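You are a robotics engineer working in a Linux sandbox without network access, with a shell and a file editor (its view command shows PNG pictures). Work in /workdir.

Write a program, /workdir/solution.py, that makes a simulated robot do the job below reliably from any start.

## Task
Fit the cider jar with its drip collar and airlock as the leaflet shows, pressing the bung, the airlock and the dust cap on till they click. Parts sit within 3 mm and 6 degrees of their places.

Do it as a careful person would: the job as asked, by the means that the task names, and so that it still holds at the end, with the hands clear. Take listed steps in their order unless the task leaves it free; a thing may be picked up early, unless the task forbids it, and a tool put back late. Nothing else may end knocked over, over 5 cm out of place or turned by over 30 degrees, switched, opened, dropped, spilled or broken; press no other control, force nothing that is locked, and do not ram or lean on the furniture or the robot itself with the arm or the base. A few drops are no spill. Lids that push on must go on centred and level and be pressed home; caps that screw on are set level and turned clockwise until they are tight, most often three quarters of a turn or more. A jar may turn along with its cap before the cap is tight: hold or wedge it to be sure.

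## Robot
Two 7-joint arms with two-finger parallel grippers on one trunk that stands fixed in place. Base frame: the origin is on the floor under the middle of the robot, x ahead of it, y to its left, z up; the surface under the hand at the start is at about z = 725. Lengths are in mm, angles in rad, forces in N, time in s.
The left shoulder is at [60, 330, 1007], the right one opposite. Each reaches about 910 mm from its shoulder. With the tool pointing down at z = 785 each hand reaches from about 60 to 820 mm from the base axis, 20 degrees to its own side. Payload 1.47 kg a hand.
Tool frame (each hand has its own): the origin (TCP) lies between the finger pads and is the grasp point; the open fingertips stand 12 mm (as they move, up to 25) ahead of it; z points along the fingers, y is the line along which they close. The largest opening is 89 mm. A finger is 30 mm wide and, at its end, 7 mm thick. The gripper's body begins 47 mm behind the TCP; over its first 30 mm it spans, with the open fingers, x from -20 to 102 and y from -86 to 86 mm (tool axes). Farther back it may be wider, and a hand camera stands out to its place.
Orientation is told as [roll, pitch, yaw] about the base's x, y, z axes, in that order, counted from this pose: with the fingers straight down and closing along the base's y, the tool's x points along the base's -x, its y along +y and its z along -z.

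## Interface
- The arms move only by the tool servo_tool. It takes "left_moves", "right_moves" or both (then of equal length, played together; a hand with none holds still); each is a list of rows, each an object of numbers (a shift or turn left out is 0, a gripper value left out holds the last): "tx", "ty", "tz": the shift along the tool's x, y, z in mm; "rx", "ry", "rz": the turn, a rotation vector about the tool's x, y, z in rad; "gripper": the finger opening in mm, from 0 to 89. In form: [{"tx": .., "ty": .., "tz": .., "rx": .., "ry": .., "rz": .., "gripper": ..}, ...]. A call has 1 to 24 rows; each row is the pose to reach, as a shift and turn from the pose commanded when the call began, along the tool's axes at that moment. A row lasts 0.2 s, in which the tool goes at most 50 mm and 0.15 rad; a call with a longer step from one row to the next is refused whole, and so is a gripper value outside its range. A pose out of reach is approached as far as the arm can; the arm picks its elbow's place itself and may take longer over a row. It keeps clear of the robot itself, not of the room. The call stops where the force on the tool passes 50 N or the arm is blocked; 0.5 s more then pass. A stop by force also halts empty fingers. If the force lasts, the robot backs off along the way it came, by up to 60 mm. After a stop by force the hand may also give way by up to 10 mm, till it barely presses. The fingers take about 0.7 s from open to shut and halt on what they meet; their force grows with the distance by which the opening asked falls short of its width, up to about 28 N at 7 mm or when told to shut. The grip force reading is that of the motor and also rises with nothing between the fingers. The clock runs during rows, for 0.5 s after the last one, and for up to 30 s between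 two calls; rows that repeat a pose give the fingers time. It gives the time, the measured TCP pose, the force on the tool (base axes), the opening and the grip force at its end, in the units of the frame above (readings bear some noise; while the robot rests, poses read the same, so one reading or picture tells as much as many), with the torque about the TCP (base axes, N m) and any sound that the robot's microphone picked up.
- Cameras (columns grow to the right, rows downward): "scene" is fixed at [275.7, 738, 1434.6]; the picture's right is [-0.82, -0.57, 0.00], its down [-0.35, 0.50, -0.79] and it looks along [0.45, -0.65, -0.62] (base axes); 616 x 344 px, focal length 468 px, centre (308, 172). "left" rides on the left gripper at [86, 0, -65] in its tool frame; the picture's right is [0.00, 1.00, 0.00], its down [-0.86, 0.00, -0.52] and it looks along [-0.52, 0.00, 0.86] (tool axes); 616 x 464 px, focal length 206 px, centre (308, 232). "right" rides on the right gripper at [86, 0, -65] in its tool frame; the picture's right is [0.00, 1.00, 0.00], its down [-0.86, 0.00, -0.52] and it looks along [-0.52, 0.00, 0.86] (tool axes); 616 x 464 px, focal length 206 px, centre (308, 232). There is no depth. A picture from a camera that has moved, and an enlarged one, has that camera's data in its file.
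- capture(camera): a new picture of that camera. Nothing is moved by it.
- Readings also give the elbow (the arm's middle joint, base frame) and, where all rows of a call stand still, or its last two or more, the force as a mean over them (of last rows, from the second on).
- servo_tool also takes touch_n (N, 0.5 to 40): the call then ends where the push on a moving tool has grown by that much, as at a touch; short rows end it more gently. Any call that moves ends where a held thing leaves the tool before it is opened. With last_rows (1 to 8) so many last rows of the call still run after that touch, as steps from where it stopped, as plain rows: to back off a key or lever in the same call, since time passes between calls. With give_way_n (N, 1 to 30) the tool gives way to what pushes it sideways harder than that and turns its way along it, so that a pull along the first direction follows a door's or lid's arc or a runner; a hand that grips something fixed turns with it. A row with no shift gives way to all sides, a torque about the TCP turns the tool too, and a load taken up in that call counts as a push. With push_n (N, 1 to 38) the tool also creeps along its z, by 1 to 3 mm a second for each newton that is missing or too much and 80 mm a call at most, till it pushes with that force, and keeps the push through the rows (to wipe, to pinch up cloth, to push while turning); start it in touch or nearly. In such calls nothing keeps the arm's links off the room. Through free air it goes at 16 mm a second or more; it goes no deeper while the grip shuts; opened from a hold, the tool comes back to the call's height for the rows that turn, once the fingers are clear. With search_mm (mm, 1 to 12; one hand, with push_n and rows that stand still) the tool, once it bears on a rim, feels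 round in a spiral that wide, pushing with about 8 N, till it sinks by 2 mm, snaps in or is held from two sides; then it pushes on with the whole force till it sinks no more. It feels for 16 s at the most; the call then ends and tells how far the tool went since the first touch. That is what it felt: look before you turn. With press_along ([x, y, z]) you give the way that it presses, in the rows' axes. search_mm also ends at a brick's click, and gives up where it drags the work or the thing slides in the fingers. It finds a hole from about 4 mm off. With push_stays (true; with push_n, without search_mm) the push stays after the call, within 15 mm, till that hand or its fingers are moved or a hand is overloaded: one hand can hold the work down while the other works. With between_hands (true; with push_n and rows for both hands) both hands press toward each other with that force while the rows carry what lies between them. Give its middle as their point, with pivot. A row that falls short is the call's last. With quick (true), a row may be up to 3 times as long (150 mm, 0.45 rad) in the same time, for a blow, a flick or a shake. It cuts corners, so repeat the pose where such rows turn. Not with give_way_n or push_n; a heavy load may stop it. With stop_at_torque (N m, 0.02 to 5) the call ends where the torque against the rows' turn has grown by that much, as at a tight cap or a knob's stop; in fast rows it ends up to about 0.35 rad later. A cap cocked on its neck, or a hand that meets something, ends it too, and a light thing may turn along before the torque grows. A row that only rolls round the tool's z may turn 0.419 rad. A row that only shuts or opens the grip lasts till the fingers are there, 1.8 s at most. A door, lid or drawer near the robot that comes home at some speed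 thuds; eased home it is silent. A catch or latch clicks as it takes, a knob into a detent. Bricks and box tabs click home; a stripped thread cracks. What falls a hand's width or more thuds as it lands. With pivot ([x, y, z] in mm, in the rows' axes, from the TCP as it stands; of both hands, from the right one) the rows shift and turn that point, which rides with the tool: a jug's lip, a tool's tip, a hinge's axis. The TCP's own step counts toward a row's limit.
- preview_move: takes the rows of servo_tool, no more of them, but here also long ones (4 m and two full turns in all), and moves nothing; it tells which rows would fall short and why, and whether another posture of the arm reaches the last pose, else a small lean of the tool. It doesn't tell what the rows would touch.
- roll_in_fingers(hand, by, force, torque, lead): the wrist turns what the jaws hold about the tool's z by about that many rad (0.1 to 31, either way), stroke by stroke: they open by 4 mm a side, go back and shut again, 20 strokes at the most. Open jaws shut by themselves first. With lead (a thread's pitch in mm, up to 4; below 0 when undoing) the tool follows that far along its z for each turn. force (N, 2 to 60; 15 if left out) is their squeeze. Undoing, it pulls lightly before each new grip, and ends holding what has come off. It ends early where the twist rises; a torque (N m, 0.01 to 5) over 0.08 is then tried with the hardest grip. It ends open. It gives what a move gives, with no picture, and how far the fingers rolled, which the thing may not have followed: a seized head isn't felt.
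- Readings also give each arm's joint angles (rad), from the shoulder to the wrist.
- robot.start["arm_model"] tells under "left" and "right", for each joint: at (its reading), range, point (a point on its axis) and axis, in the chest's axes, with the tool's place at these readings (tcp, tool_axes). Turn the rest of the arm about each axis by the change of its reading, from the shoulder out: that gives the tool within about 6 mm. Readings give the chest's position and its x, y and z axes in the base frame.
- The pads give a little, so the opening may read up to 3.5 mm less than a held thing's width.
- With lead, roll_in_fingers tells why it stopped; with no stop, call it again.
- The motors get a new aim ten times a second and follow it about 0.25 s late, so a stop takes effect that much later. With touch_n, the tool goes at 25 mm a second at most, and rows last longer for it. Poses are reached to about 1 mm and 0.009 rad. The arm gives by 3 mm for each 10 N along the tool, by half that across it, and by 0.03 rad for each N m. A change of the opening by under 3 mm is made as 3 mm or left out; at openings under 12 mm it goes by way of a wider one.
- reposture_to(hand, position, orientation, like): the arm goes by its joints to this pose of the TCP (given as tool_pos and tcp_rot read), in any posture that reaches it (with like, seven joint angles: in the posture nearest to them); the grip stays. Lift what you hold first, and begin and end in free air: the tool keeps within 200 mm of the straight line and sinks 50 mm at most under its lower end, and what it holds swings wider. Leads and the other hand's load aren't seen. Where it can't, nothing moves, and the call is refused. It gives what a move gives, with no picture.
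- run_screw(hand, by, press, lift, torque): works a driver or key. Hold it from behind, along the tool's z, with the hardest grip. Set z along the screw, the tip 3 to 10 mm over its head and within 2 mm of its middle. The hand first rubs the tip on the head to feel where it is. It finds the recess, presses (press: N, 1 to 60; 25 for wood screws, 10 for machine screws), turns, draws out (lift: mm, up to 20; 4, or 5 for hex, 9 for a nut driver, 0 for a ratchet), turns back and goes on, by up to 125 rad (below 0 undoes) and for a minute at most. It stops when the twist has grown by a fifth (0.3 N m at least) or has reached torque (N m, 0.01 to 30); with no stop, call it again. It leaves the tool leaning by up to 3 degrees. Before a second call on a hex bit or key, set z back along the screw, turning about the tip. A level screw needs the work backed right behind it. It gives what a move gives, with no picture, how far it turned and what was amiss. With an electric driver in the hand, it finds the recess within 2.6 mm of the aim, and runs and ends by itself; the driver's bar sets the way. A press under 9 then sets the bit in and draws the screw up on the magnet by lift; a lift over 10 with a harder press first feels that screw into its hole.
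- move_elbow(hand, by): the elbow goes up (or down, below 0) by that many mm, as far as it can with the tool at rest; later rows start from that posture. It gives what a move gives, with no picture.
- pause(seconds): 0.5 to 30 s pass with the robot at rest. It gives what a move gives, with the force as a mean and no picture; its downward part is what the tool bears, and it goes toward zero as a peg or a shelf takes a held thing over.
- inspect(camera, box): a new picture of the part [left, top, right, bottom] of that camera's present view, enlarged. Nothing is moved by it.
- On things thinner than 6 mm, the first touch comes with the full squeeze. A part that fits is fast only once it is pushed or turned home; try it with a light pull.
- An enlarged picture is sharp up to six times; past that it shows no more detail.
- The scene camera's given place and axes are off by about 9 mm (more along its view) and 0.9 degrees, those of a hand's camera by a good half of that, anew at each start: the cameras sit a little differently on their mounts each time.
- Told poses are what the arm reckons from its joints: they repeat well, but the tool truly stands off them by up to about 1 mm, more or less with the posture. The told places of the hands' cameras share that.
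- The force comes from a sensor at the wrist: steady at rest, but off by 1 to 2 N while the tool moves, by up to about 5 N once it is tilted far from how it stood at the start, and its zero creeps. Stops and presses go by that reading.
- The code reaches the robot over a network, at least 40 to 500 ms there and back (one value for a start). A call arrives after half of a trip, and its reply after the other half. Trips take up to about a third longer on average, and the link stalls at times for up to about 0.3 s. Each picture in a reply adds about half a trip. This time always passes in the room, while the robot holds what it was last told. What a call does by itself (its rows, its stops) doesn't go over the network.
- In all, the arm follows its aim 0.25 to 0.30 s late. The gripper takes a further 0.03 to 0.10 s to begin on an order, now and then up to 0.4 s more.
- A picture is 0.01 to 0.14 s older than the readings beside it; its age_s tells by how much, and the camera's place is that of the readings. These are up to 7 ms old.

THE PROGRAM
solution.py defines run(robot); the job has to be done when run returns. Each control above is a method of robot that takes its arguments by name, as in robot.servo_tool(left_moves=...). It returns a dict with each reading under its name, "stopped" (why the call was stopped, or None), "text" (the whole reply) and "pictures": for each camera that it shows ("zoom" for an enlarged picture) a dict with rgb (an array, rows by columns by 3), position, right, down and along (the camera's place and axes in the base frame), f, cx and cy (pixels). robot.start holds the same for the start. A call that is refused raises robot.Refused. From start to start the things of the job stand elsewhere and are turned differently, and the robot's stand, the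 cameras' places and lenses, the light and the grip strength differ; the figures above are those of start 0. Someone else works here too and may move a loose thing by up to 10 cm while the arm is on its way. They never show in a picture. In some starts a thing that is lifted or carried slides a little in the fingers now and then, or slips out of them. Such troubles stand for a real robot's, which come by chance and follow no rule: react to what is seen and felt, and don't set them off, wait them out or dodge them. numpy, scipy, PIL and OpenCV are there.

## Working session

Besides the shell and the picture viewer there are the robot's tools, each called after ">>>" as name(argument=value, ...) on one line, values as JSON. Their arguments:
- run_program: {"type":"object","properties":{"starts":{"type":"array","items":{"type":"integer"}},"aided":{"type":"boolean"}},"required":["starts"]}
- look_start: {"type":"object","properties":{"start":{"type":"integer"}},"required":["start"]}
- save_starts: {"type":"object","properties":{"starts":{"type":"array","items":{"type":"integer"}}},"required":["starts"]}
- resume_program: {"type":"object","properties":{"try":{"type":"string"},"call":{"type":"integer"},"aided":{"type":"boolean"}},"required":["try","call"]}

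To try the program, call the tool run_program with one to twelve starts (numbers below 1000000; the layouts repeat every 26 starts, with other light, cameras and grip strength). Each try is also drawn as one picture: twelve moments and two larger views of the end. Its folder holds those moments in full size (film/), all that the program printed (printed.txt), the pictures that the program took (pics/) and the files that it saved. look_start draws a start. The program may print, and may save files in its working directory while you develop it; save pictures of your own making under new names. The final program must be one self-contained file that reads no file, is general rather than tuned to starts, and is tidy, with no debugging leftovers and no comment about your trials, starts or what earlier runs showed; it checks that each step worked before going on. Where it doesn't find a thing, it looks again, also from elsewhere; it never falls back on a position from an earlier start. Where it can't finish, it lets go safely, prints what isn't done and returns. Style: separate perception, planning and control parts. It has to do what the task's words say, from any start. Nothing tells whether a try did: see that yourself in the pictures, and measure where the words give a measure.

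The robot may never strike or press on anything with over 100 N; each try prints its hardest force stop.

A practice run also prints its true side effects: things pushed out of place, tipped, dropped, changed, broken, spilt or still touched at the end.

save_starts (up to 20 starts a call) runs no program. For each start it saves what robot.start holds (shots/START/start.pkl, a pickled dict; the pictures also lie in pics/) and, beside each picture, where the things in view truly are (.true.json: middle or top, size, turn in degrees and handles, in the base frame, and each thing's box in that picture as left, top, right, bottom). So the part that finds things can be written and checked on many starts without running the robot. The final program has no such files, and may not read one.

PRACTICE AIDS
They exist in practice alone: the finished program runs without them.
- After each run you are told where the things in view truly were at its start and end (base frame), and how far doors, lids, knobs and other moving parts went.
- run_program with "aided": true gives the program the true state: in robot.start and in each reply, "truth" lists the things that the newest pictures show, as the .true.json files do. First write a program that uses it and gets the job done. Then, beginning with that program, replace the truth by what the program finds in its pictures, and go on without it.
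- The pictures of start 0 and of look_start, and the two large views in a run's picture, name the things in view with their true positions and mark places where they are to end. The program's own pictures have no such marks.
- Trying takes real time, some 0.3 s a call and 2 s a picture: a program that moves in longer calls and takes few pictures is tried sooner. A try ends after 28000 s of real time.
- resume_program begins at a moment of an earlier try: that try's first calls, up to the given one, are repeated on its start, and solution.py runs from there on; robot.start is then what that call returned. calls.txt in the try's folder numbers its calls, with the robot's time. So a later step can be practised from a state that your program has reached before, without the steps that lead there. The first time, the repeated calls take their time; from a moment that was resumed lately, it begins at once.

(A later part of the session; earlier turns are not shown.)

```bash
cd /workdir && ls dev dev/src && wc -l dev/src/* && cat dev/build.sh && cat dev/src/a_geometry.py dev/src/b_fit.py
```

```text
dev:
a.png
arm1.py
arm2.py
arm3.py
b.png
ba.py
ba22.pkl
base0.py
build.sh
ed.py
exp1.py
exp2.py
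exp3.py
exp4.py
exp5.py
exp6.py
exp7.py
fing.py
hcls.py
k0.py
lib.py
load.py
m.py
m1.py
mf.py
mom.py
mont.py
q.py
rec.py
replay.py
s_pop.py
sc0.png
sc1.png
sc2.png
show.py
src
t1.py
t10.py
t11.py
t12.py
t13.py
t14.py
t15.py
t16.py
t17.py
t18.py
t19.py
t2.py
t20.py
t21.py
t22.py
t23.py
t24.py
t25.py
t26.py
t27.py
t28.py
t3.py
t4.py
t5.py
t6.py
t7.py
t8.py
t9.py
tab.py
tab2.py
tq.py
x0.py

dev/src:
a_geometry.py
b_fit.py
c_find.py
d_chain.py
e_plan.py
f_hand.py
g_bench.py
h_job.py
  278 dev/src/a_geometry.py
  317 dev/src/b_fit.py
  296 dev/src/c_find.py
  110 dev/src/d_chain.py
  327 dev/src/e_plan.py
  178 dev/src/f_hand.py
  136 dev/src/g_bench.py
  300 dev/src/h_job.py
 1942 total
#!/bin/sh
cd /workdir; cat dev/src/*.py "$@" > solution.py; python3 -m py_compile solution.py && echo built
"""Fit the cider jar with its drip collar, bung, airlock, float and dust cap.

Lengths are in mm, angles in rad and forces in N. Poses are 4 x 4 matrices in the base frame
unless a name says otherwise. The file has five parts: geometry, perception, planning, control
and the job itself.
"""
import contextlib
import copy
import itertools
import math
import re
from dataclasses import dataclass
from functools import cached_property, lru_cache

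import cv2
import numpy as np
from scipy.spatial.transform import Rotation

# ======================================================================================
# Geometry: poses, the shapes of the parts and the shape of the hand
# ======================================================================================

TABLE = 725.0
UP = np.array([0.0, 0.0, 1.0])
FINGERS_DOWN = np.diag([-1.0, 1.0, -1.0])
FULL_OPENING = 89.0


def unit(v):
    v = np.asarray(v, float)
    return v / (np.linalg.norm(v, axis=-1, keepdims=True) + 1e-12)


def heading(angle):
    return np.array([math.cos(angle), math.sin(angle), 0.0])


def bearing(v):
    return math.atan2(v[1], v[0])


def angle_between(a, b):
    return math.acos(np.clip(unit(a) @ unit(b), -1.0, 1.0))


def turn(vector):
    """The rotation matrix of a rotation vector."""
    return cv2.Rodrigues(np.array(vector, float))[0]


def turn_vector(matrix):
    return Rotation.from_matrix(matrix).as_rotvec()


def roll_pitch_yaw(axes):
    yaw = bearing(axes[:, 0])
    rest = turn(-yaw * UP) @ axes
    return [math.atan2(-rest[1, 2], rest[1, 1]), math.atan2(-rest[2, 0], rest[0, 0]), yaw]


def pose(position=(0.0, 0.0, 0.0), axes=None):
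    result = np.eye(4)
    result[:3, 3] = position
    if axes is not None:
        result[:3, :3] = axes
    return result


def inverse(frame):
    return pose(-frame[:3, :3].T @ frame[:3, 3], frame[:3, :3].T)


def shifted(frame, shift):
    return pose(frame[:3, 3] + shift, frame[:3, :3])


def raised(frame, height):
    return shifted(frame, height * UP)


def turned_about(pivot, vector):
    """The motion that turns things about a point."""
    axes = turn(vector)
    return pose(pivot - axes @ pivot, axes)


def apply(frame, points):
    return np.asarray(points, float) @ frame[:3, :3].T + frame[:3, 3]


def between(start, end, shares):
    """Poses on the straight way from one pose to another."""
    spin = turn_vector(start[:3, :3].T @ end[:3, :3])
    return [pose(start[:3, 3] + share * (end[:3, 3] - start[:3, 3]),
                 start[:3, :3] @ turn(share * spin)) for share in shares]


def gap(start, end):
    """The distance and the angle between two poses."""
    cosine = (np.trace(start[:3, :3].T @ end[:3, :3]) - 1) / 2
    return np.linalg.norm(end[:3, 3] - start[:3, 3]), math.acos(np.clip(cosine, -1.0, 1.0))


def leaning(azimuth, tilt):
    """Tool axes with the fingers leaning toward an azimuth and the camera on that side."""
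    out = heading(azimuth)
    x = math.sin(tilt) * UP + math.cos(tilt) * out
    z = math.sin(tilt) * out - math.cos(tilt) * UP
    return np.column_stack([x, np.cross(z, x), z])


@dataclass(frozen=True, eq=False)
class Shape:
    """A solid of revolution, the way up it stands on the finished jar."""
    name: str
    profile: tuple          # (radius, height) corners, counter-clockwise
    rings: tuple            # (radius, height) of the edges that show in a picture
    stripe: tuple = None    # (radius, height) of a dark line round it

    @cached_property
    def radius(self):
        return max(r for r, _ in self.profile)

    @cached_property
    def height(self):
        return max(z for _, z in self.profile)

    @cached_property
    def _section(self):
        image = np.zeros((int(10 * self.height) + 21, int(10 * self.radius) + 11), np.uint8)
        cv2.fillPoly(image, [np.round(10 * np.array(self.profile)).astype(np.int32) + (0, 10)], 1)
        return cv2.erode(image, np.ones((3, 3), np.uint8)).astype(bool)

    def contains(self, r, z):
        rows, columns = self._section.shape
        return self._section[np.clip(10 * z + 10.5, 0, rows - 1).astype(int),
                             np.clip(10 * r + 0.5, 0, columns - 1).astype(int)]

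    @cached_property
    def _distances(self):
        image = np.ones((int(2 * self.height) + 401, int(2 * self.radius) + 201), np.uint8)
        outer = [(0.0, 0.0)] + self.outside + [(0.0, self.height)]
        cv2.fillPoly(image, [np.round(2 * np.array(outer)).astype(np.int32) + (0, 200)], 0)
        return (cv2.distanceTransform(image, cv2.DIST_L2, 5)
                - cv2.distanceTransform(1 - image, cv2.DIST_L2, 5)) / 2

    def distance(self, r, z):
        """The distance to the solid with its hollows filled; it levels off at 100 mm."""
        rows, columns = self._distances.shape
        return self._distances[np.clip(2 * z + 200.5, 0, rows - 1).astype(int),
                               np.clip(2 * r + 0.5, 0, columns - 1).astype(int)]

    @cached_property
    def outside(self):
        """The corners of the outer wall, from the bottom up."""
        heights = [z for _, z in self.profile]
        first = len(heights) - 1 - heights[::-1].index(0) if heights[-1] else 1
        return list(self.profile[first:heights.index(self.height) + 1])


JAR = Shape(
    "cider jar",
    ((0, 0), (72, 0), (76, 4), (76, 92), (73, 106), (65, 119), (52, 129), (37, 135.5), (22, 139),
     (22, 163.5), (20.5, 165), (17.9, 165), (16.4, 163.5), (16.4, 130), (0, 130)),
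    rings=((22, 163.5), (20.5, 165), (17.9, 165), (16.4, 163.5)))
COLLAR = Shape(
    "drip collar",
    ((24, 0), (28, 0), (29, 1), (29, 15), (28, 16), (24, 16), (23, 15), (23, 1)),
    rings=((29, 1), (29, 15), (28, 16), (24, 16), (23, 15), (23, 1)))
BUNG = Shape(
    "bung",
    ((5.2, 0), (14.35, 0), (18.65, 34), (6.7, 34), (5.2, 32.5)),
    rings=((5.2, 0), (14.35, 0), (18.65, 34), (6.7, 34), (5.2, 32.5)))
AIRLOCK = Shape(
    "airlock",
    ((0, 0), (4, 0), (5, 2), (5, 30.3), (18.5, 30.3), (18.5, 85), (16.3, 85), (16.3, 33), (0, 33)),
    rings=((4, 0), (18.5, 30.3), (18.5, 85), (16.3, 85)),
    stripe=(18.6, 54.3))
FLOAT = Shape(
    "float",
    ((11, 0), (12.5, 0), (12.5, 38.5), (11, 40), (0, 40), (0, 38), (11, 38)),
    rings=((11, 0), (12.5, 0), (12.5, 38.5), (11, 40)))
CAP = Shape(
    "dust cap",
    ((19, 0), (22, 0), (22, 12.8), (20.8, 14), (0, 14), (0, 12), (19, 12)),
    rings=((19, 0), (22, 0), (22, 12.8), (20.8, 14)))
PARTS = (COLLAR, BUNG, AIRLOCK, FLOAT, CAP)


@dataclass(frozen=True, eq=False)
class Body:
    """A shape somewhere: the middle of its lower end and the direction of its upper end."""
    shape: Shape
    foot: np.ndarray
    axis: np.ndarray

    def at(self, height):
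        return self.foot + height * self.axis

    @property
    def centre(self):
        return self.at(self.shape.height / 2)

    @property
    def top(self):
        return self.at(self.shape.height)

    @property
    def tilt(self):
        return angle_between(self.axis, UP)

    def moved(self, motion):
        return Body(self.shape, apply(motion, self.foot), motion[:3, :3] @ self.axis)

    def polar(self, points):
        """The points' distances from the axis and their heights along it."""
        offset = points - self.foot
        z = offset @ self.axis
        return np.sqrt(np.maximum(np.einsum("...i,...i", offset, offset) - z * z, 0.0)), z

    def distance(self, points):
        return self.shape.distance(*self.polar(points))

    def circle(self, radius, height, count):
        """Points on a circle round the axis, and its tangents there."""
        a = unit(np.cross(self.axis, (0.31, 0.83, 0.46)))
        b = np.cross(self.axis, a)
        angles = np.linspace(0, 2 * math.pi, count, endpoint=False)[:, None]
        return (self.at(height) + radius * (np.cos(angles) * a + np.sin(angles) * b),
                np.cos(angles) * b - np.sin(angles) * a)


def upright(shape, foot):
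    return Body(shape, np.array(foot, float), UP)


@dataclass(frozen=True)
class Seat:
    """Where a part belongs, and how it is put there."""
    host: Shape         # the thing that it goes into or over
    height: float       # of its lower end above the table
    depth: float        # of its lower end under the host's top
    free: float         # so much of its lower end must be clear of the fingers
    pitch: float        # the angle between fingers and part that suits best
    force: float        # it clicks home at a little more than this; 0 where it rests loose


SEATS = {
    COLLAR: Seat(JAR, 138.0, 27.0, 2.0, 0.1, 0.0),
    BUNG: Seat(JAR, 150.0, 15.0, 20.0, 0.1, 18.0),
    AIRLOCK: Seat(BUNG, 154.5, 29.5, 42.0, 1.4, 13.0),
    FLOAT: Seat(AIRLOCK, 187.0, 52.5, 28.0, 0.45, 0.0),
    CAP: Seat(AIRLOCK, 228.0, 11.5, 1.5, 0.45, 7.0),
}


def seated(shape, jar):
    return jar if shape is JAR else upright(shape, jar.at(SEATS[shape].height))


def fingertip(opening):
    """How far the fingertips stand ahead of the TCP; the fingers swing on 55 mm links."""
    return math.sqrt(55.0 ** 2 - (opening / 2 - 8.9) ** 2) - 29.95


def finger_boxes(opening):
    """(lowest corner, highest corner) of the fingers and their links, in the tool frame."""
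    tip, y = fingertip(opening), opening / 2
    one_side = [((-15.5, y, tip - 40), (15.5, y + 7, tip)),
                ((-9, y + 5, tip - 45), (9, y + 14, tip - 13)),
                ((-16, y + 3, tip - 62), (16, y + 26, tip - 38))]
    return one_side + [((x0, -y1, z0), (x1, -y0, z1)) for (x0, y0, z0), (x1, y1, z1) in one_side]


PALM = ((-22, -55, -100), (22, 55, -47))
CAMERA = pose((86, 0, -65), np.array([[0, 1, 0], [-0.8564, 0, -0.5163], [-0.5163, 0, 0.8564]]).T)


# ======================================================================================
# Perception: camera views and the fitting of shapes to their edges
# ======================================================================================

CAMERA_KEYS = ("right", "down", "along", "position")


def taken_from(picture, tool):
    """A hand camera's picture with the camera data that it would have at another tool pose."""
    return {**picture, **dict(zip(CAMERA_KEYS, (tool @ CAMERA)[:3].T))}


class View:
    """A picture from a hand camera, whose true pose in the tool frame is `mount`."""

    def __init__(self, picture, mount, opening):
        told = np.column_stack([picture[key] for key in CAMERA_KEYS])
        self.tool = pose(told[:, 3], told[:, :3]) @ inverse(CAMERA)
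        self.frame = self.tool @ mount
        self.eye = self.frame[:3, 3]
        self.f = picture["f"]
        self.centre = np.array([picture["cx"], picture["cy"]]) - 0.5
        self.rgb = picture["rgb"]
        self.size = np.array(self.rgb.shape[1::-1])
        self.opening = opening

    def project(self, points):
        local = (points - self.eye) @ self.frame[:3, :3]
        return local[..., :2] / np.maximum(local[..., 2:], 1.0) * self.f + self.centre

    def onto_level(self, pixels, height):
        """Where the rays through some pixels meet a level plane."""
        slopes = (np.asarray(pixels, float) - self.centre) / self.f
        rays = np.concatenate([slopes, np.ones_like(slopes[..., :1])], -1) @ self.frame[:3, :3].T
        return self.eye + rays * (height - self.eye[2]) / np.minimum(rays[..., 2:], -1e-3)

    def scale(self, point):
        """Pixels to a millimetre at a point."""
        return self.f / max((point - self.eye) @ self.frame[:3, 2], 1.0)

    def shows(self, pixels, border=4):
        return ((pixels >= border) & (pixels <= self.size - 1 - border)).all(-1)

    def look_up(self, image, pixels):
        index = np.clip(pixels + 0.5, 0, self.size - 1).astype(int)
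        return image[index[..., 1], index[..., 0]]

    @cached_property
    def smooth(self):
        return cv2.GaussianBlur(self.rgb.astype(np.float32), (0, 0), 1.1)

    @cached_property
    def _edge_tensor(self):
        gx, gy = (cv2.Sobel(self.smooth, cv2.CV_32F, *order) / 8 for order in ((1, 0), (0, 1)))
        xx, xy, yy = (gx * gx).sum(-1), (gx * gy).sum(-1), (gy * gy).sum(-1)
        return np.dstack([xx - yy, 2 * xy]) / (np.sqrt(xx + yy)[..., None] + 4.0) ** 2

    def edge_field(self, blur):
        """Edge strength and direction (as cosine and sine of the doubled angle), spread out."""
        return cv2.GaussianBlur(self._edge_tensor, (0, 0), max(blur, 0.6))

    def sample(self, pixels):
        return cv2.remap(self.smooth, pixels.astype(np.float32), None, cv2.INTER_LINEAR,
                         borderMode=cv2.BORDER_REPLICATE)


@dataclass(frozen=True)
class Edges:
    """Points where a picture should show an edge, or a dark line, along a tangent."""
    points: np.ndarray
    tangents: np.ndarray
    dark: np.ndarray

    def __getitem__(self, keep):
        return Edges(self.points[keep], self.tangents[keep], self.dark[keep])

    def moved(self, motion):
        return Edges(apply(motion, self.points), self.tangents @ motion[:3, :3].T, self.dark)

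    def in_picture(self, view):
        """The pixels and the edge normals there."""
        pixels = view.project(self.points)
        along = unit(view.project(self.points + 0.1 * self.tangents) - pixels)
        return pixels, along[:, ::-1] * (1, -1)


def joined_edges(pieces):
    return Edges(np.vstack([points for points, _, _ in pieces]),
                 np.vstack([np.broadcast_to(unit(tangents), points.shape)
                            for points, tangents, _ in pieces]),
                 np.concatenate([np.full(len(points), dark) for points, _, dark in pieces]))


def body_edges(body, eye):
    """A body's rings and the straight outlines of its walls, as seen from an eye."""
    shape = body.shape
    pieces = [(*body.circle(r, z, int(12 + 2.5 * r)), False) for r, z in shape.rings]
    if shape.stripe:
        pieces.append((*body.circle(*shape.stripe, 90), True))
    distance, level = body.polar(eye)
    toward = unit(eye - body.at(level))
    for (r0, z0), (r1, z1) in zip(shape.outside, shape.outside[1:]):
        if z1 - z0 < 8 or r0 > 40:
            continue
        cosine = (r0 + (r1 - r0) * (level - z0) / (z1 - z0)) / max(distance, 1e-3)
        if abs(cosine) > 0.97:
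            continue
        for side in (1, -1):
            out = cosine * toward + side * math.sqrt(1 - cosine ** 2) * np.cross(body.axis, toward)
            low, high = body.at(z0) + r0 * out, body.at(z1) + r1 * out
            shares = np.linspace(0.08, 0.92, int((z1 - z0) / 1.6))[:, None]
            pieces.append((low + shares * (high - low), high - low, False))
    return joined_edges(pieces)


def hidden_by_bodies(points, eye, bodies):
    rays = unit(eye - points)
    hidden = np.zeros(len(points), bool)
    for body in bodies:
        bound = math.hypot(body.shape.radius, body.shape.height / 2)
        nearest = np.einsum("ij,ij->i", body.centre - points, rays)
        miss = np.linalg.norm(points + nearest[:, None] * rays - body.centre, axis=1)
        near = np.flatnonzero((miss < bound) & (nearest > -bound) & ~hidden)
        steps = np.maximum(nearest[near, None] + np.linspace(-bound, bound, 90), 0.7)
        samples = points[near, None] + steps[..., None] * rays[near, None]
        hidden[near] = body.shape.contains(*body.polar(samples)).any(1)
    return hidden


def hidden_by_hand(points, eye, tool, opening):
    to_tool = inverse(tool)
    start = apply(to_tool, eye)
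    rays = apply(to_tool, points) - start + 1e-9
    hidden = np.zeros(len(points), bool)
    for low, high in finger_boxes(opening) + [PALM]:
        a, b = (np.array(low) - 0.6 - start) / rays, (np.array(high) + 0.6 - start) / rays
        hidden |= np.minimum(a, b).max(1) < np.minimum(np.maximum(a, b).min(1), 1.0)
    return hidden


def in_sight(view, points, bodies):
    """Which points lie in the picture with neither the hand nor some bodies before them."""
    seen = view.shows(view.project(points)) & ~hidden_by_hand(points, view.eye, view.tool, view.opening)
    seen[seen] = ~hidden_by_bodies(points[seen], view.eye, bodies)
    return seen


def visible_edges(view, bodies, others=()):
    """The edges of some bodies that neither they, the hand nor other bodies hide."""
    pieces = [body_edges(body, view.eye) for body in bodies]
    edges = Edges(*(np.concatenate([getattr(piece, field) for piece in pieces])
                    for field in ("points", "tangents", "dark")))
    return edges[in_sight(view, edges.points, [*bodies, *others])]


def match_edges(view, edges, width):
    """The nearest strong edge across each model edge: pixels, normals, offsets and weights."""
    pixels, normals = edges.in_picture(view)
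    steps = np.arange(-width - 0.5, width + 0.51, 0.25)
    colours = view.sample(pixels[:, None] + normals[:, None] * steps[:, None])
    strength = np.linalg.norm(colours[:, 4:] - colours[:, :-4], axis=-1)
    brightness = colours.mean(-1)[edges.dark]
    strength[edges.dark] = (brightness.max(1, keepdims=True) - brightness[:, 2:-2]) / 2
    steps = steps[2:-2]
    peaks = np.zeros_like(strength)
    inner = strength[:, 1:-1]
    peaks[:, 1:-1] = inner * ((inner >= strength[:, :-2]) & (inner >= strength[:, 2:]))
    best = (peaks / (peaks + 8) * np.exp(-0.5 * (steps / width) ** 2)).argmax(1)
    found = peaks[np.arange(len(best)), best]
    return pixels, normals, steps[best], np.clip((found - 1.5) / 5, 0, 1)


@dataclass(frozen=True)
class Freedom:
    """One way in which a fit may move a model: a shift or a turn, up to some amount."""
    twist: np.ndarray
    reach: float
    step: float


def slide(direction, reach, step=1.0):
    return Freedom(np.concatenate([direction, np.zeros(3)]), reach, step)


def swing(direction, reach, step=0.04):
    return Freedom(np.concatenate([np.zeros(3), direction]), reach, step)


@dataclass(frozen=True)
class Fit:
    motion: np.ndarray
    support: float      # the share of the model's visible edges that the picture confirms
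    count: int          # how many edge points were visible

    @property
    def evidence(self):
        """Above zero where more edges speak for the model than against it."""
        return self.count * (self.support - 0.45)


class EdgeFitter:
    """Moves a model, by a grid search and then by least squares, onto the edges in some views.

    `edges_of(view, motion)` gives the model's visible edges after a motion.
    """

    def __init__(self, views, edges_of, pivot, freedoms):
        self.views, self.edges_of, self.pivot = views, edges_of, pivot
        self.twists = np.array([freedom.twist for freedom in freedoms])
        self.reach = np.array([freedom.reach for freedom in freedoms])
        self.step = np.array([freedom.step for freedom in freedoms])

    def best(self, tries=4):
        fits = [self._refine(amounts) for amounts in self._search(tries)]
        return max(fits, key=lambda fit: fit.support, default=Fit(np.eye(4), 0.0, 0))

    def _motion(self, amounts):
        twist = amounts @ self.twists
        return shifted(turned_about(self.pivot, twist[3:]), twist[:3])

    def _search(self, tries):
        counts = (self.reach / self.step).astype(int)
        grid = np.array(list(itertools.product(*(range(-n, n + 1) for n in counts))))
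        twists = (grid * self.step) @ self.twists
        turns = Rotation.from_rotvec(twists[:, 3:]).as_matrix().transpose(0, 2, 1)
        scores = np.zeros(len(grid))
        for view in self.views:
            edges = self.edges_of(view, np.eye(4))
            if len(edges.points) < 12:
                continue
            edges = edges[::1 + len(edges.points) // 200]
            nx, ny = edges.in_picture(view)[1].T
            direction = np.column_stack([nx * nx - ny * ny, 2 * nx * ny])
            field = view.edge_field(0.5 * self.step[0] * view.scale(self.pivot))
            for part in np.array_split(np.arange(len(grid)), 1 + len(grid) // 2000):
                points = (edges.points - self.pivot) @ turns[part]
                pixels = view.project(points + (self.pivot + twists[part, :3])[:, None])
                agreement = (view.look_up(field, pixels) * direction).sum(-1)
                scores[part] += np.sqrt(np.maximum(agreement, 0)).sum(1)
        starts = []
        while len(starts) < tries and scores.max() > 0:
            cell = grid[scores.argmax()]
            starts.append(cell * self.step)
            scores[np.abs(grid - cell).max(1) <= 1] = 0
        return starts

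    def _refine(self, amounts):
        for width in (1.0, 0.7, 0.45, 0.3):
            visible = [self.edges_of(view, self._motion(amounts)) for view in self.views]
            if sum(len(edges.points) for edges in visible) < 12:
                return Fit(self._motion(amounts), 0.0, 0)
            for _ in range(2):
                rows, errors, weights = self._linearise(visible, amounts, width)
                prior = np.diag(1 / self.reach ** 2)
                change = np.linalg.solve(rows.T @ (rows * weights[:, None]) + 4 * prior,
                                         rows.T @ (errors * weights) - 4 * prior @ amounts)
                step = self._motion(amounts + change) @ inverse(self._motion(amounts))
                visible = [edges.moved(step) for edges in visible]
                amounts = amounts + change
        _, _, weights = self._linearise(visible, amounts, 0.3)
        return Fit(self._motion(amounts), float(weights.mean()), len(weights))

    def _linearise(self, visible, amounts, width):
        pivot = apply(self._motion(amounts), self.pivot)
        rows, errors, weights = [], [], []
        for view, edges in zip(self.views, visible):
            if not len(edges.points):
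                continue
            span = max(width * view.scale(pivot), 2.5)
            pixels, normals, offsets, found = match_edges(view, edges, span)
            flow = self.twists[:, None, :3] + np.cross(self.twists[:, None, 3:], edges.points - pivot)
            rows.append(((view.project(edges.points + 1e-3 * flow) - pixels) * normals).sum(-1).T * 1e3)
            errors.append(offsets)
            weights.append(found / (1 + (offsets / (0.5 * span)) ** 2))
        return np.vstack(rows), np.concatenate(errors), np.concatenate(weights)


def fit_bodies(views, bodies, freedoms, others=(), tries=4):
    """Fits bodies that move as one; gives them moved, and the fit."""
    def edges_of(view, motion):
        return visible_edges(view, [body.moved(motion) for body in bodies], others)

    fit = EdgeFitter(views, edges_of, bodies[0].centre, freedoms).best(tries)
    return [body.moved(fit.motion) for body in bodies], fit


def finger_edges(opening):
    """The outlines of the fingers that the hand's own camera sees, in the tool frame."""
    lines = (((-15.25, 0.05, -6), (-15.25, 0.05, -32), 20),
             ((-10, 0.05, -1.04), (10, 0.05, -1.04), 16),
             ((15.45, 7.04, -4), (15.45, 7.04, -14), 12),
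             ((14.45, 3, -1.22), (14.45, 6, -1.22), 12),
             ((15.45, 3, -39.85), (15.45, 6, -39.85), 8))
    pieces = []
    for side, (start, end, count) in itertools.product((1, -1), lines):
        points = (np.linspace(start, end, count) + (0, opening / 2, fingertip(opening))) * (1, side, 1)
        pieces.append((points, points[1] - points[0], False))
    return joined_edges(pieces)


def calibrate_mount(pictures, openings):
    """Finds a hand camera's true pose from pictures of its own fingers; gives it and the fit."""
    def edges_of(view, motion):
        edges = finger_edges(view.opening).moved(motion)
        return edges[view.shows(view.project(edges.points))]

    mount = CAMERA
    for reach in (11.0, 0.9):
        views = [View(taken_from(picture, pose()), mount, opening)
                 for picture, opening in zip(pictures, openings)]
        freedoms = ([slide(axis, reach) for axis in np.eye(3)]
                    + [swing(axis, 0.012) for axis in np.eye(3)])
        fit = EdgeFitter(views, edges_of, np.zeros(3), freedoms).best()
        mount = inverse(fit.motion) @ mount
    return mount, fit
```

```bash
cd /workdir && cat dev/src/c_find.py dev/src/d_chain.py
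```

```text
# ======================================================================================
# Perception: finding the things on the table
# ======================================================================================

COLOURS = {     # ranges of hue (degrees), saturation and lightness, all counted from the table's
    JAR: ((40, 58), (0.55, 1.4), (-0.9, 0.7)),
    COLLAR: ((10, 46), (0.14, 0.80), (-2.0, -0.2)),
    BUNG: ((22, 42), (0.80, 2.0), (-0.9, 0.7)),
    AIRLOCK: ((-180, 180), (0.0, 0.32), (0.18, 1.1)),
    FLOAT: ((62, 90), (0.70, 2.5), (-0.8, 0.8)),
    CAP: ((-8, 21), (0.70, 2.0), (-1.0, 0.6)),
}
CELL = 5.0
GRID = np.stack(np.meshgrid(np.arange(250, 1151, CELL), np.arange(-750, 901, CELL),
                            indexing="ij"), -1)
TALLEST = 1005.0


def on_level(points, height):
    return np.concatenate([points, np.full_like(points[..., :1], height)], -1)


def in_grid(image, points):
    """The values of a map of the table under some points."""
    index = np.clip((points[..., :2] - GRID[0, 0]) / CELL + 0.5, 0, np.subtract(image.shape[:2], 1))
    return image[index[..., 0].astype(int), index[..., 1].astype(int)]


def disc(radius):
    size = 2 * int(radius / CELL + 0.5) + 1
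    return cv2.getStructuringElement(cv2.MORPH_ELLIPSE, (size, size))


def tints(view):
    """Red over green and green over blue, as logarithms, and the lightness."""
    logs = np.log(cv2.GaussianBlur(view.rgb.astype(np.float32), (0, 0), 0.7) + 4)
    return -np.diff(logs), logs.mean(-1)


def table_tint(view):
    """The table's colour, from a view of the space in front of the robot."""
    pixels = view.project(on_level(GRID[40:100, 90:210].reshape(-1, 2), TABLE))
    samples = view.look_up(tints(view)[0], pixels[view.shows(pixels)])[::8]
    neighbours = np.linalg.norm(samples[:, None] - samples, axis=-1) < 0.06
    return np.median(samples[neighbours[neighbours.sum(1).argmax()]], axis=0)


def hue_and_saturation(tint):
    red, green = np.moveaxis(tint, -1, 0)
    return np.degrees(np.arctan2(green, red)), np.hypot(red, green)


def has_colour(shape, *channels):
    return np.all([(low <= values) & (values <= high)
                   for values, (low, high) in zip(channels, COLOURS[shape])], axis=0)


def colour_share(view, table, body, others):
    """The share of a body's visible surface that has its colour."""
    corners = np.array(body.shape.profile, float)
    middles = (corners + np.roll(corners, 1, axis=0)) / 2
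    points = np.vstack([body.circle(r, z, 30)[0] for r, z in middles if r > 0])
    points = points[in_sight(view, points, [body, *others])]
    if not len(points):
        return 0.0
    tint = view.look_up(tints(view)[0], view.project(points)) - table
    return has_colour(body.shape, *hue_and_saturation(tint)).mean()


class Colours:
    """Sorts the pixels of a view from above by their colour."""

    def __init__(self, view, table):
        self.view = view
        self.scale = view.scale(view.onto_level(view.centre, TABLE))
        tint, light = tints(view)
        self.hue, self.saturation = hue_and_saturation(tint - table)
        plain = (self.saturation < 0.12).astype(np.float32)
        small = [cv2.GaussianBlur(cv2.resize(image, None, fx=1 / 8, fy=1 / 8,
                                             interpolation=cv2.INTER_AREA), (0, 0), 7 * self.scale)
                 for image in (plain * light, plain)]
        self.light = light - cv2.resize(small[0] / (small[1] + 1e-9), tuple(view.size))
        table = (self.saturation < 0.14) & (self.light < 0.18) & (self.light > -0.75)
        table = cv2.morphologyEx(table.astype(np.uint8), cv2.MORPH_OPEN, np.ones((5, 5)))
        self.table = self._patches(table, 2500, np.inf)

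    def _patches(self, mask, least, most):
        """A mask's connected patches within a range of areas, in square mm of the table."""
        _, labels, stats, _ = cv2.connectedComponentsWithStats(mask.astype(np.uint8))
        areas = stats[:, cv2.CC_STAT_AREA] / self.scale ** 2
        return ((areas > least) & (areas < most))[labels] & (labels > 0)

    def of(self, shape):
        """The pixels that have a thing's colour, in patches of about its size."""
        mask = has_colour(shape, self.hue, self.saturation, self.light)
        if shape is AIRLOCK:        # greener than white paper
            mask &= (self.hue > 54) & (self.hue < 130) & (self.saturation > 0.05)
        if shape in (COLLAR, AIRLOCK):
            mask &= cv2.dilate(self.saturation, np.ones((7, 7))) < 0.85
        area = shape.radius * (math.pi * shape.radius + shape.height)
        return self._patches(mask, 0.04 * area, (8 if shape is JAR else 2.2) * area)

    def mapped(self, mask, points):
        """A mask's values where some points fall in the picture."""
        pixels = self.view.project(points)
        return self.view.look_up(mask, pixels) & self.view.shows(pixels, 2)


class Survey:
    """What several views from above tell: where the table is bare, how high anything that
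    covers it can be, and where the things of the job may be."""

    def __init__(self, sortings):
        self.sortings = sortings
        bare = np.any([colours.mapped(colours.table, on_level(GRID, TABLE))
                       for colours in sortings], axis=0)
        wide = cv2.morphologyEx(bare.astype(np.uint8), cv2.MORPH_OPEN, disc(45)).astype(bool)
        self.low, self.high = GRID[wide].min(0), GRID[wide].max(0)
        self.bare = bare & self._over_table(GRID)
        self.heights = np.where(self.bare, TABLE, TALLEST)
        for height in np.arange(TABLE + 10, TALLEST, 10):
            unknown = self.heights == TALLEST
            self.heights[unknown] = np.where(self._seen_through(GRID[unknown], height), height, TALLEST)
        self.places = {JAR: self._places_of(JAR, [])}

    def spot(self, shapes, stack):
        """Notes the likely places of some loose parts, leaving out what the jar covers."""
        self.places.update({shape: self._places_of(shape, stack) for shape in shapes})
        for shape in shapes:
            for place in self.places[shape][:1]:
                self._level_off(shape, place, stack)

    def _level_off(self, shape, place, stack):
        """Gives the map a part's own height: views overstate it, and see through the airlock."""
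        distance = np.linalg.norm(GRID - place[:2], axis=-1)
        height = TABLE + min(shape.height, 40.0) + 5
        self.heights[(distance < shape.radius + 12) & (self.heights > height)] = height
        if shape is AIRLOCK:
            self.heights[(distance < 70) & self.bare & (self._votes(shape, 18.0, stack) > 0)] = height

    def clear(self, body):
        """Takes a thing whose pose is known off the map."""
        near = body.distance(on_level(GRID, min(body.centre[2], TABLE + 40))) < 12
        _, labels = cv2.connectedComponents((self.heights > TABLE).astype(np.uint8))
        patch = np.isin(labels, labels[near & (labels > 0)])
        reach = math.hypot(body.shape.radius, body.shape.height / 2) + 18
        alone = not (patch & (np.linalg.norm(GRID - body.centre[:2], axis=-1) > reach)).any()
        self.heights[near | (patch & alone)] = TABLE

    def best_views(self, shape, point, stack):
        """The views by number, those with the nearest and clearest sight of a thing first."""
        ring = upright(shape, point).circle(32.0, 0.0, 16)[0]

        def drawback(colours):
            view = colours.view
            clear = (colours.mapped(colours.table | colours.of(shape), ring)
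                     & view.shows(view.project(ring), 20) & in_sight(view, ring, stack))
            return np.linalg.norm(point - view.eye) - 500 * clear.mean()

        return np.argsort([drawback(colours) for colours in self.sortings])

    def _over_table(self, points):
        return ((points[..., :2] >= self.low) & (points[..., :2] <= self.high)).all(-1)

    def _seen_through(self, places, height):
        points = on_level(places, height)
        return np.any([colours.mapped(colours.table, points) & self._over_table(
            colours.view.onto_level(colours.view.project(points), TABLE))
            for colours in self.sortings], axis=0)

    def _votes(self, shape, height, stack):
        """How many views show a thing's colour over each cell."""
        points, votes = on_level(GRID, TABLE + height), 0.0
        for colours in self.sortings:
            shown = colours.mapped(colours.of(shape), points)
            shown[shown] = ~hidden_by_bodies(points[shown], colours.view.eye, stack)
            votes = votes + shown
        return votes

    def _places_of(self, shape, stack):
        """The likeliest places of a thing, the best first: of its colour, with table round it."""
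        height, radius = (120.0, 50.0) if shape is JAR else (12.0, shape.radius)
        votes = self._votes(shape, height, stack)
        if shape is not AIRLOCK:
            votes *= np.where(self.heights >= TABLE + height, 1.0, 0.3)
        votes *= np.where(self.heights < TABLE + height + 130, 1.0, 0.3) * self._over_table(GRID)
        inner, rim = disc(radius), disc(radius + 40) - np.pad(disc(radius + 25), 3)
        scores = (cv2.filter2D(votes, -1, inner / inner.sum())
                  * (0.05 + cv2.filter2D(1.0 * self.bare, -1, rim / rim.sum())) ** 2)
        places = []
        while len(places) < 4 and scores.max() > 0.02:
            place = GRID[np.unravel_index(scores.argmax(), scores.shape)]
            places.append(np.append(place, TABLE + height))
            scores[np.linalg.norm(GRID - place, axis=-1) < shape.radius + shape.height / 2 + 15] = 0
        return places


def lying(shape, place, azimuth):
    """A part on its side, its middle over a place and its upper end toward an azimuth."""
    (r0, z0), (r1, z1) = max(zip(shape.outside, shape.outside[1:]), key=lambda w: w[1][1] - w[0][1])
    slope = math.atan2(r1 - r0, z1 - z0)
    axis = math.cos(slope) * heading(azimuth) + math.sin(slope) * UP
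    level = TABLE + r0 * math.cos(slope) + (shape.height / 2 - z0) * math.sin(slope)
    return Body(shape, np.append(place[:2], level) - shape.height / 2 * axis, axis)


def standing(shape, place, way=1):
    """A part on the table: right way up for `way` 1, upside down for -1."""
    return Body(shape, np.append(place[:2], TABLE + (way < 0) * shape.height), way * UP)


def refit_resting(view, body, others, reach, twist=0.12, tries=4):
    """Fits a part that rests on the table, searching `reach` mm round where it was."""
    step = max(1.0, reach / 9)
    if abs(body.axis[2]) > 0.7:
        freedoms = [slide(axis, reach, step) for axis in np.eye(3)[:2]]
    else:
        along = heading(bearing(body.axis))
        freedoms = [slide(np.cross(UP, along), reach, step), swing(UP, twist, 0.06 * step),
                    slide(along, reach * max(1.0, body.shape.height / 50), step)]
    (body,), fit = fit_bodies([view], [body], freedoms + [slide(UP, 2.0, 3.0)], others, tries)
    return body, fit


def best_of(fits):
    return max(fits, key=lambda pair: pair[1].evidence)


def recognise_part(view, shape, place, others):
    """The resting pose near a place that best explains a close view, and its fit."""
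    guesses = [standing(shape, place, way) for way in ((1,) if shape is COLLAR else (1, -1))]
    for azimuth in np.arange(12) * math.pi / 6:
        guesses.append(lying(shape, place - 15 * (shape is AIRLOCK) * heading(azimuth), azimuth))
    fits = [refit_resting(view, guess, others, 15.0, 0.3, 2) for guess in guesses]
    fits.sort(key=lambda pair: -pair[1].evidence)
    return best_of(refit_resting(view, body, others, 3.0) for body, _ in fits[:4])


def recognise_jar(view, place, load, others):
    """The jar near a place and its fit; it bears some parts, and others that may hide it."""
    fits = []
    for x, y in itertools.product((-11, 0, 11), repeat=2):
        jar = standing(JAR, place + (x, y, 0))
        fits.append(fit_upright(view, [seated(shape, jar) for shape in (JAR, *load)],
                                [seated(shape, jar) for shape in others], 7.0, 2))
    (jar, *_), fit = best_of(fits)
    return standing(JAR, jar.foot), fit


def recognise_on_jar(view, home, others):
    """A part in its seat or caught above it, and its fit."""
    found = fit_freely(view, home, others, 4.0, 0.1)
    if found[1].support > 0.7:
        return found
    heights = np.linspace(0, SEATS[home.shape].depth, 4)[1:]
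    caught = [fit_freely(view, upright(home.shape, home.at(height)), others, 12.0, 0.45)
              for height in heights]
    return best_of([found, *caught])


def fit_in_hand(view, held, reach=5.0, twist=0.16):
    """Fits a part between the fingers, which may have slid, turned or been squashed there."""
    tool = view.tool
    x, y, z = tool[:3, :3].T
    body = held.moved(tool)
    squash = min(1.0, (view.opening + 0.5) / (2 * held.shape.radius)) if held.shape is BUNG else 1.0
    widened = copy.copy(view)
    widened.opening = view.opening / squash

    def edges_of(view, motion):
        moved = body.moved(motion)
        edges = visible_edges(widened, [moved])
        across = (edges.points - moved.centre) @ y
        return Edges(edges.points - (1 - squash) * across[:, None] * y, edges.tangents, edges.dark)

    step = max(1.0, reach / 8)
    freedoms = [slide(x, reach, step), slide(z, reach, step), slide(y, 0.9),
                swing(y, twist, 0.04 * step), swing(np.cross(y, body.axis), 0.03)]
    fit = EdgeFitter([view], edges_of, body.centre, freedoms).best()
    return body.moved(inverse(tool) @ fit.motion), fit


def fit_upright(view, bodies, others, reach, tries=4):
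    """Fits things that stand on one another, searching `reach` mm to all sides."""
    freedoms = [slide(axis, reach) for axis in np.eye(3)[:2]] + [slide(UP, 2.0, 3.0)]
    return fit_bodies([view], bodies, freedoms, others, tries)


def fit_freely(view, body, others, reach, twist):
    """Fits a part that may be shifted and tilted any way."""
    a, b = np.linalg.svd(body.axis[None])[2][1:]
    freedoms = ([slide(axis, reach, max(1.0, reach / 4)) for axis in np.eye(3)]
                + [swing(axis, twist, max(0.06, twist / 3)) for axis in (a, b)])
    (body,), fit = fit_bodies([view], [body], freedoms, others)
    return body, fit

# ======================================================================================
# Planning: arm kinematics
# ======================================================================================

LINKS = np.array([(0, 0, 0), (0, 0, 0), (0, 0, 0), (52.5, 0, 293), (-77.5, 0, 342.5), (0, 0, 0),
                  (-76, 0, 97)])
FLANGE = pose((0, 0, 150), np.diag([-1.0, -1.0, 1.0]))
ARM_SPHERES = (     # link, centre (y toward the arm's own side) and radius with a margin
    (2, (0, 0, 90), 62), (2, (10, 25, 190), 72), (3, (0, 0, 0), 77), (3, (0, 55, 0), 60),
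    (3, (-77, 0, 90), 62), (4, (0, 0, -170), 60), (4, (0, 15, -115), 62), (4, (0, 55, -65), 48),
    (4, (0, 0, -55), 60), (4, (0, 55, 0), 52), (4, (0, 0, 0), 64), (5, (-38, 0, 0), 57),
    (5, (-76, 0, 0), 57), (5, (-76, 0, 40), 52), (5, (-76, 0, 80), 49))


def dot(a, b):
    return np.einsum("...i,...i", a, b)


class Chain:
    """One arm's joints. Postures are joint angles, counted the same way round for both arms."""

    def __init__(self, model, chest):
        self.shoulder = np.array(chest) + model["point"][0]
        self.low, self.high = np.array(model["range"]).T
        self.signs = np.where(np.arange(7) % 2, 1.0, np.sign(model["axis"][0][2]))
        self.outward = math.copysign(1.0, self.shoulder[1])

    def frames(self, postures):
        """The frames of the seven links and of the tool."""
        postures = np.asarray(postures, float)
        frame, frames = pose(self.shoulder), []
        for joint, offset in enumerate(LINKS):
            a, b = (2, 0) if joint % 2 else (0, 1)
            link = np.broadcast_to(pose(offset), postures.shape[:-1] + (4, 4)).copy()
            link[..., a, a] = link[..., b, b] = np.cos(postures[..., joint])
            link[..., b, a] = np.sin(postures[..., joint])
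            link[..., a, b] = -link[..., b, a]
            frame = frame @ link
            frames.append(frame)
        return np.stack(frames + [frame @ FLANGE], axis=-3)

    def tool(self, postures):
        return self.frames(postures)[..., 7, :, :]

    def spheres(self, postures):
        """Centres and radii of spheres that cover the arm."""
        links, centres, radii = (np.array(column) for column in zip(*ARM_SPHERES))
        frames = self.frames(postures)[..., links, :3, :]
        centres = centres * (1, self.outward, 1)
        return dot(frames[..., :3], centres[:, None]) + frames[..., 3], radii

    def postures(self, tools, samples=72):
        """Postures that reach some tool poses, a pair for each angle of the last joint, or NaN."""
        flange = (np.asarray(tools) @ inverse(FLANGE))[..., None, :3, :]
        q7 = np.tile(np.linspace(self.low[6], self.high[6], samples), 2)
        cosine, sine = np.cos(q7)[:, None], np.sin(q7)[:, None]
        x6 = cosine * flange[..., 0] - sine * flange[..., 1]
        y6 = sine * flange[..., 0] + cosine * flange[..., 1]
        z6 = flange[..., 2]
        span = flange[..., 3] - LINKS[6, 0] * x6 - LINKS[6, 2] * z6 - self.shoulder
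        along, length = unit(span), np.linalg.norm(span, axis=-1)
        upper, fore = np.linalg.norm(LINKS[3:5], axis=1)
        upper_lean, fore_lean = np.arctan2(LINKS[3:5, 0], LINKS[3:5, 2])
        with np.errstate(invalid="ignore", divide="ignore"):
            bend = np.arccos((length ** 2 - upper ** 2 - fore ** 2) / (2 * upper * fore))
            off = fore_lean - np.arctan2(upper * np.sin(bend), fore + upper * np.cos(bend))
            across = unit(along - dot(along, y6)[..., None] * y6)
            swing = np.repeat((1, -1), samples) * np.arccos(np.cos(off) / dot(along, across))
        z4 = np.cos(swing)[..., None] * across + np.sin(swing)[..., None] * np.cross(y6, across)
        x4 = (along - np.cos(off)[..., None] * z4) / np.sin(off)[..., None]
        y4 = np.cross(z4, x4)
        q4 = bend + upper_lean - fore_lean
        x3 = np.cos(q4)[..., None] * x4 + np.sin(q4)[..., None] * z4
        z3 = np.cross(x3, y4)
        side = np.where(x3[..., 2] > 0, -1, 1)
        return np.stack([np.arctan2(side * z3[..., 1], side * z3[..., 0]),
                         side * np.arccos(np.clip(z3[..., 2], -1, 1)),
                         np.arctan2(side * y4[..., 2], -side * x3[..., 2]), q4,
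                         np.arctan2(-dot(y6, x4), dot(y6, y4)),
                         np.arctan2(dot(z6, np.cross(y6, z4)), dot(z6, z4)),
                         np.broadcast_to(q7, q4.shape)], axis=-1)

    def strain(self, postures):
        """How awkward postures are: elbow out, wrist twisted, near a limit or at full stretch."""
        q1, q2, q3, q4, q5, q6, q7 = np.moveaxis(postures, -1, 0)
        room = np.minimum(postures - self.low, self.high - postures)
        cost = (1.5 * (np.sin(q2) * np.sin(q3)) ** 2 + 0.1 * q3 ** 2 + 0.12 * q5 ** 2
                + 0.03 * q7 ** 2 + 4 * np.maximum(1.2 - q4, 0) ** 2
                + 10 * (np.maximum(0.35 - room, 0) ** 2).sum(-1))
        usable = (room > 0.08).all(-1) & (q4 > 0.62) & (q6 < 2.2) & (np.abs(q1) < 2.2)
        return np.where(usable, cost, np.inf)

    def easiest(self, tool):
        postures = self.postures(tool)
        return postures[self.strain(postures).argmin()]

    def follow(self, posture, target, steps=8):
        """The posture after a straight move of the tool with the least joint motion, or None."""
        posture = np.array(posture)
        for goal in between(self.tool(posture), target, [*np.arange(1, steps) / steps, 1, 1, 1]):
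            frames = self.frames(posture)
            tool = frames[7]
            axes = frames[np.arange(7), :3, 2 - np.arange(7) % 2]
            jacobian = np.hstack([np.cross(axes, tool[:3, 3] - frames[:7, :3, 3]) / 1000, axes]).T
            error = np.concatenate([(goal[:3, 3] - tool[:3, 3]) / 1000,
                                    turn_vector(goal[:3, :3] @ tool[:3, :3].T)])
            posture += jacobian.T @ np.linalg.solve(jacobian @ jacobian.T + 1e-5 * np.eye(6), error)
        reached = gap(self.tool(posture), target)[0] < 0.5 and np.isfinite(self.strain(posture))
        return posture if reached else None
```

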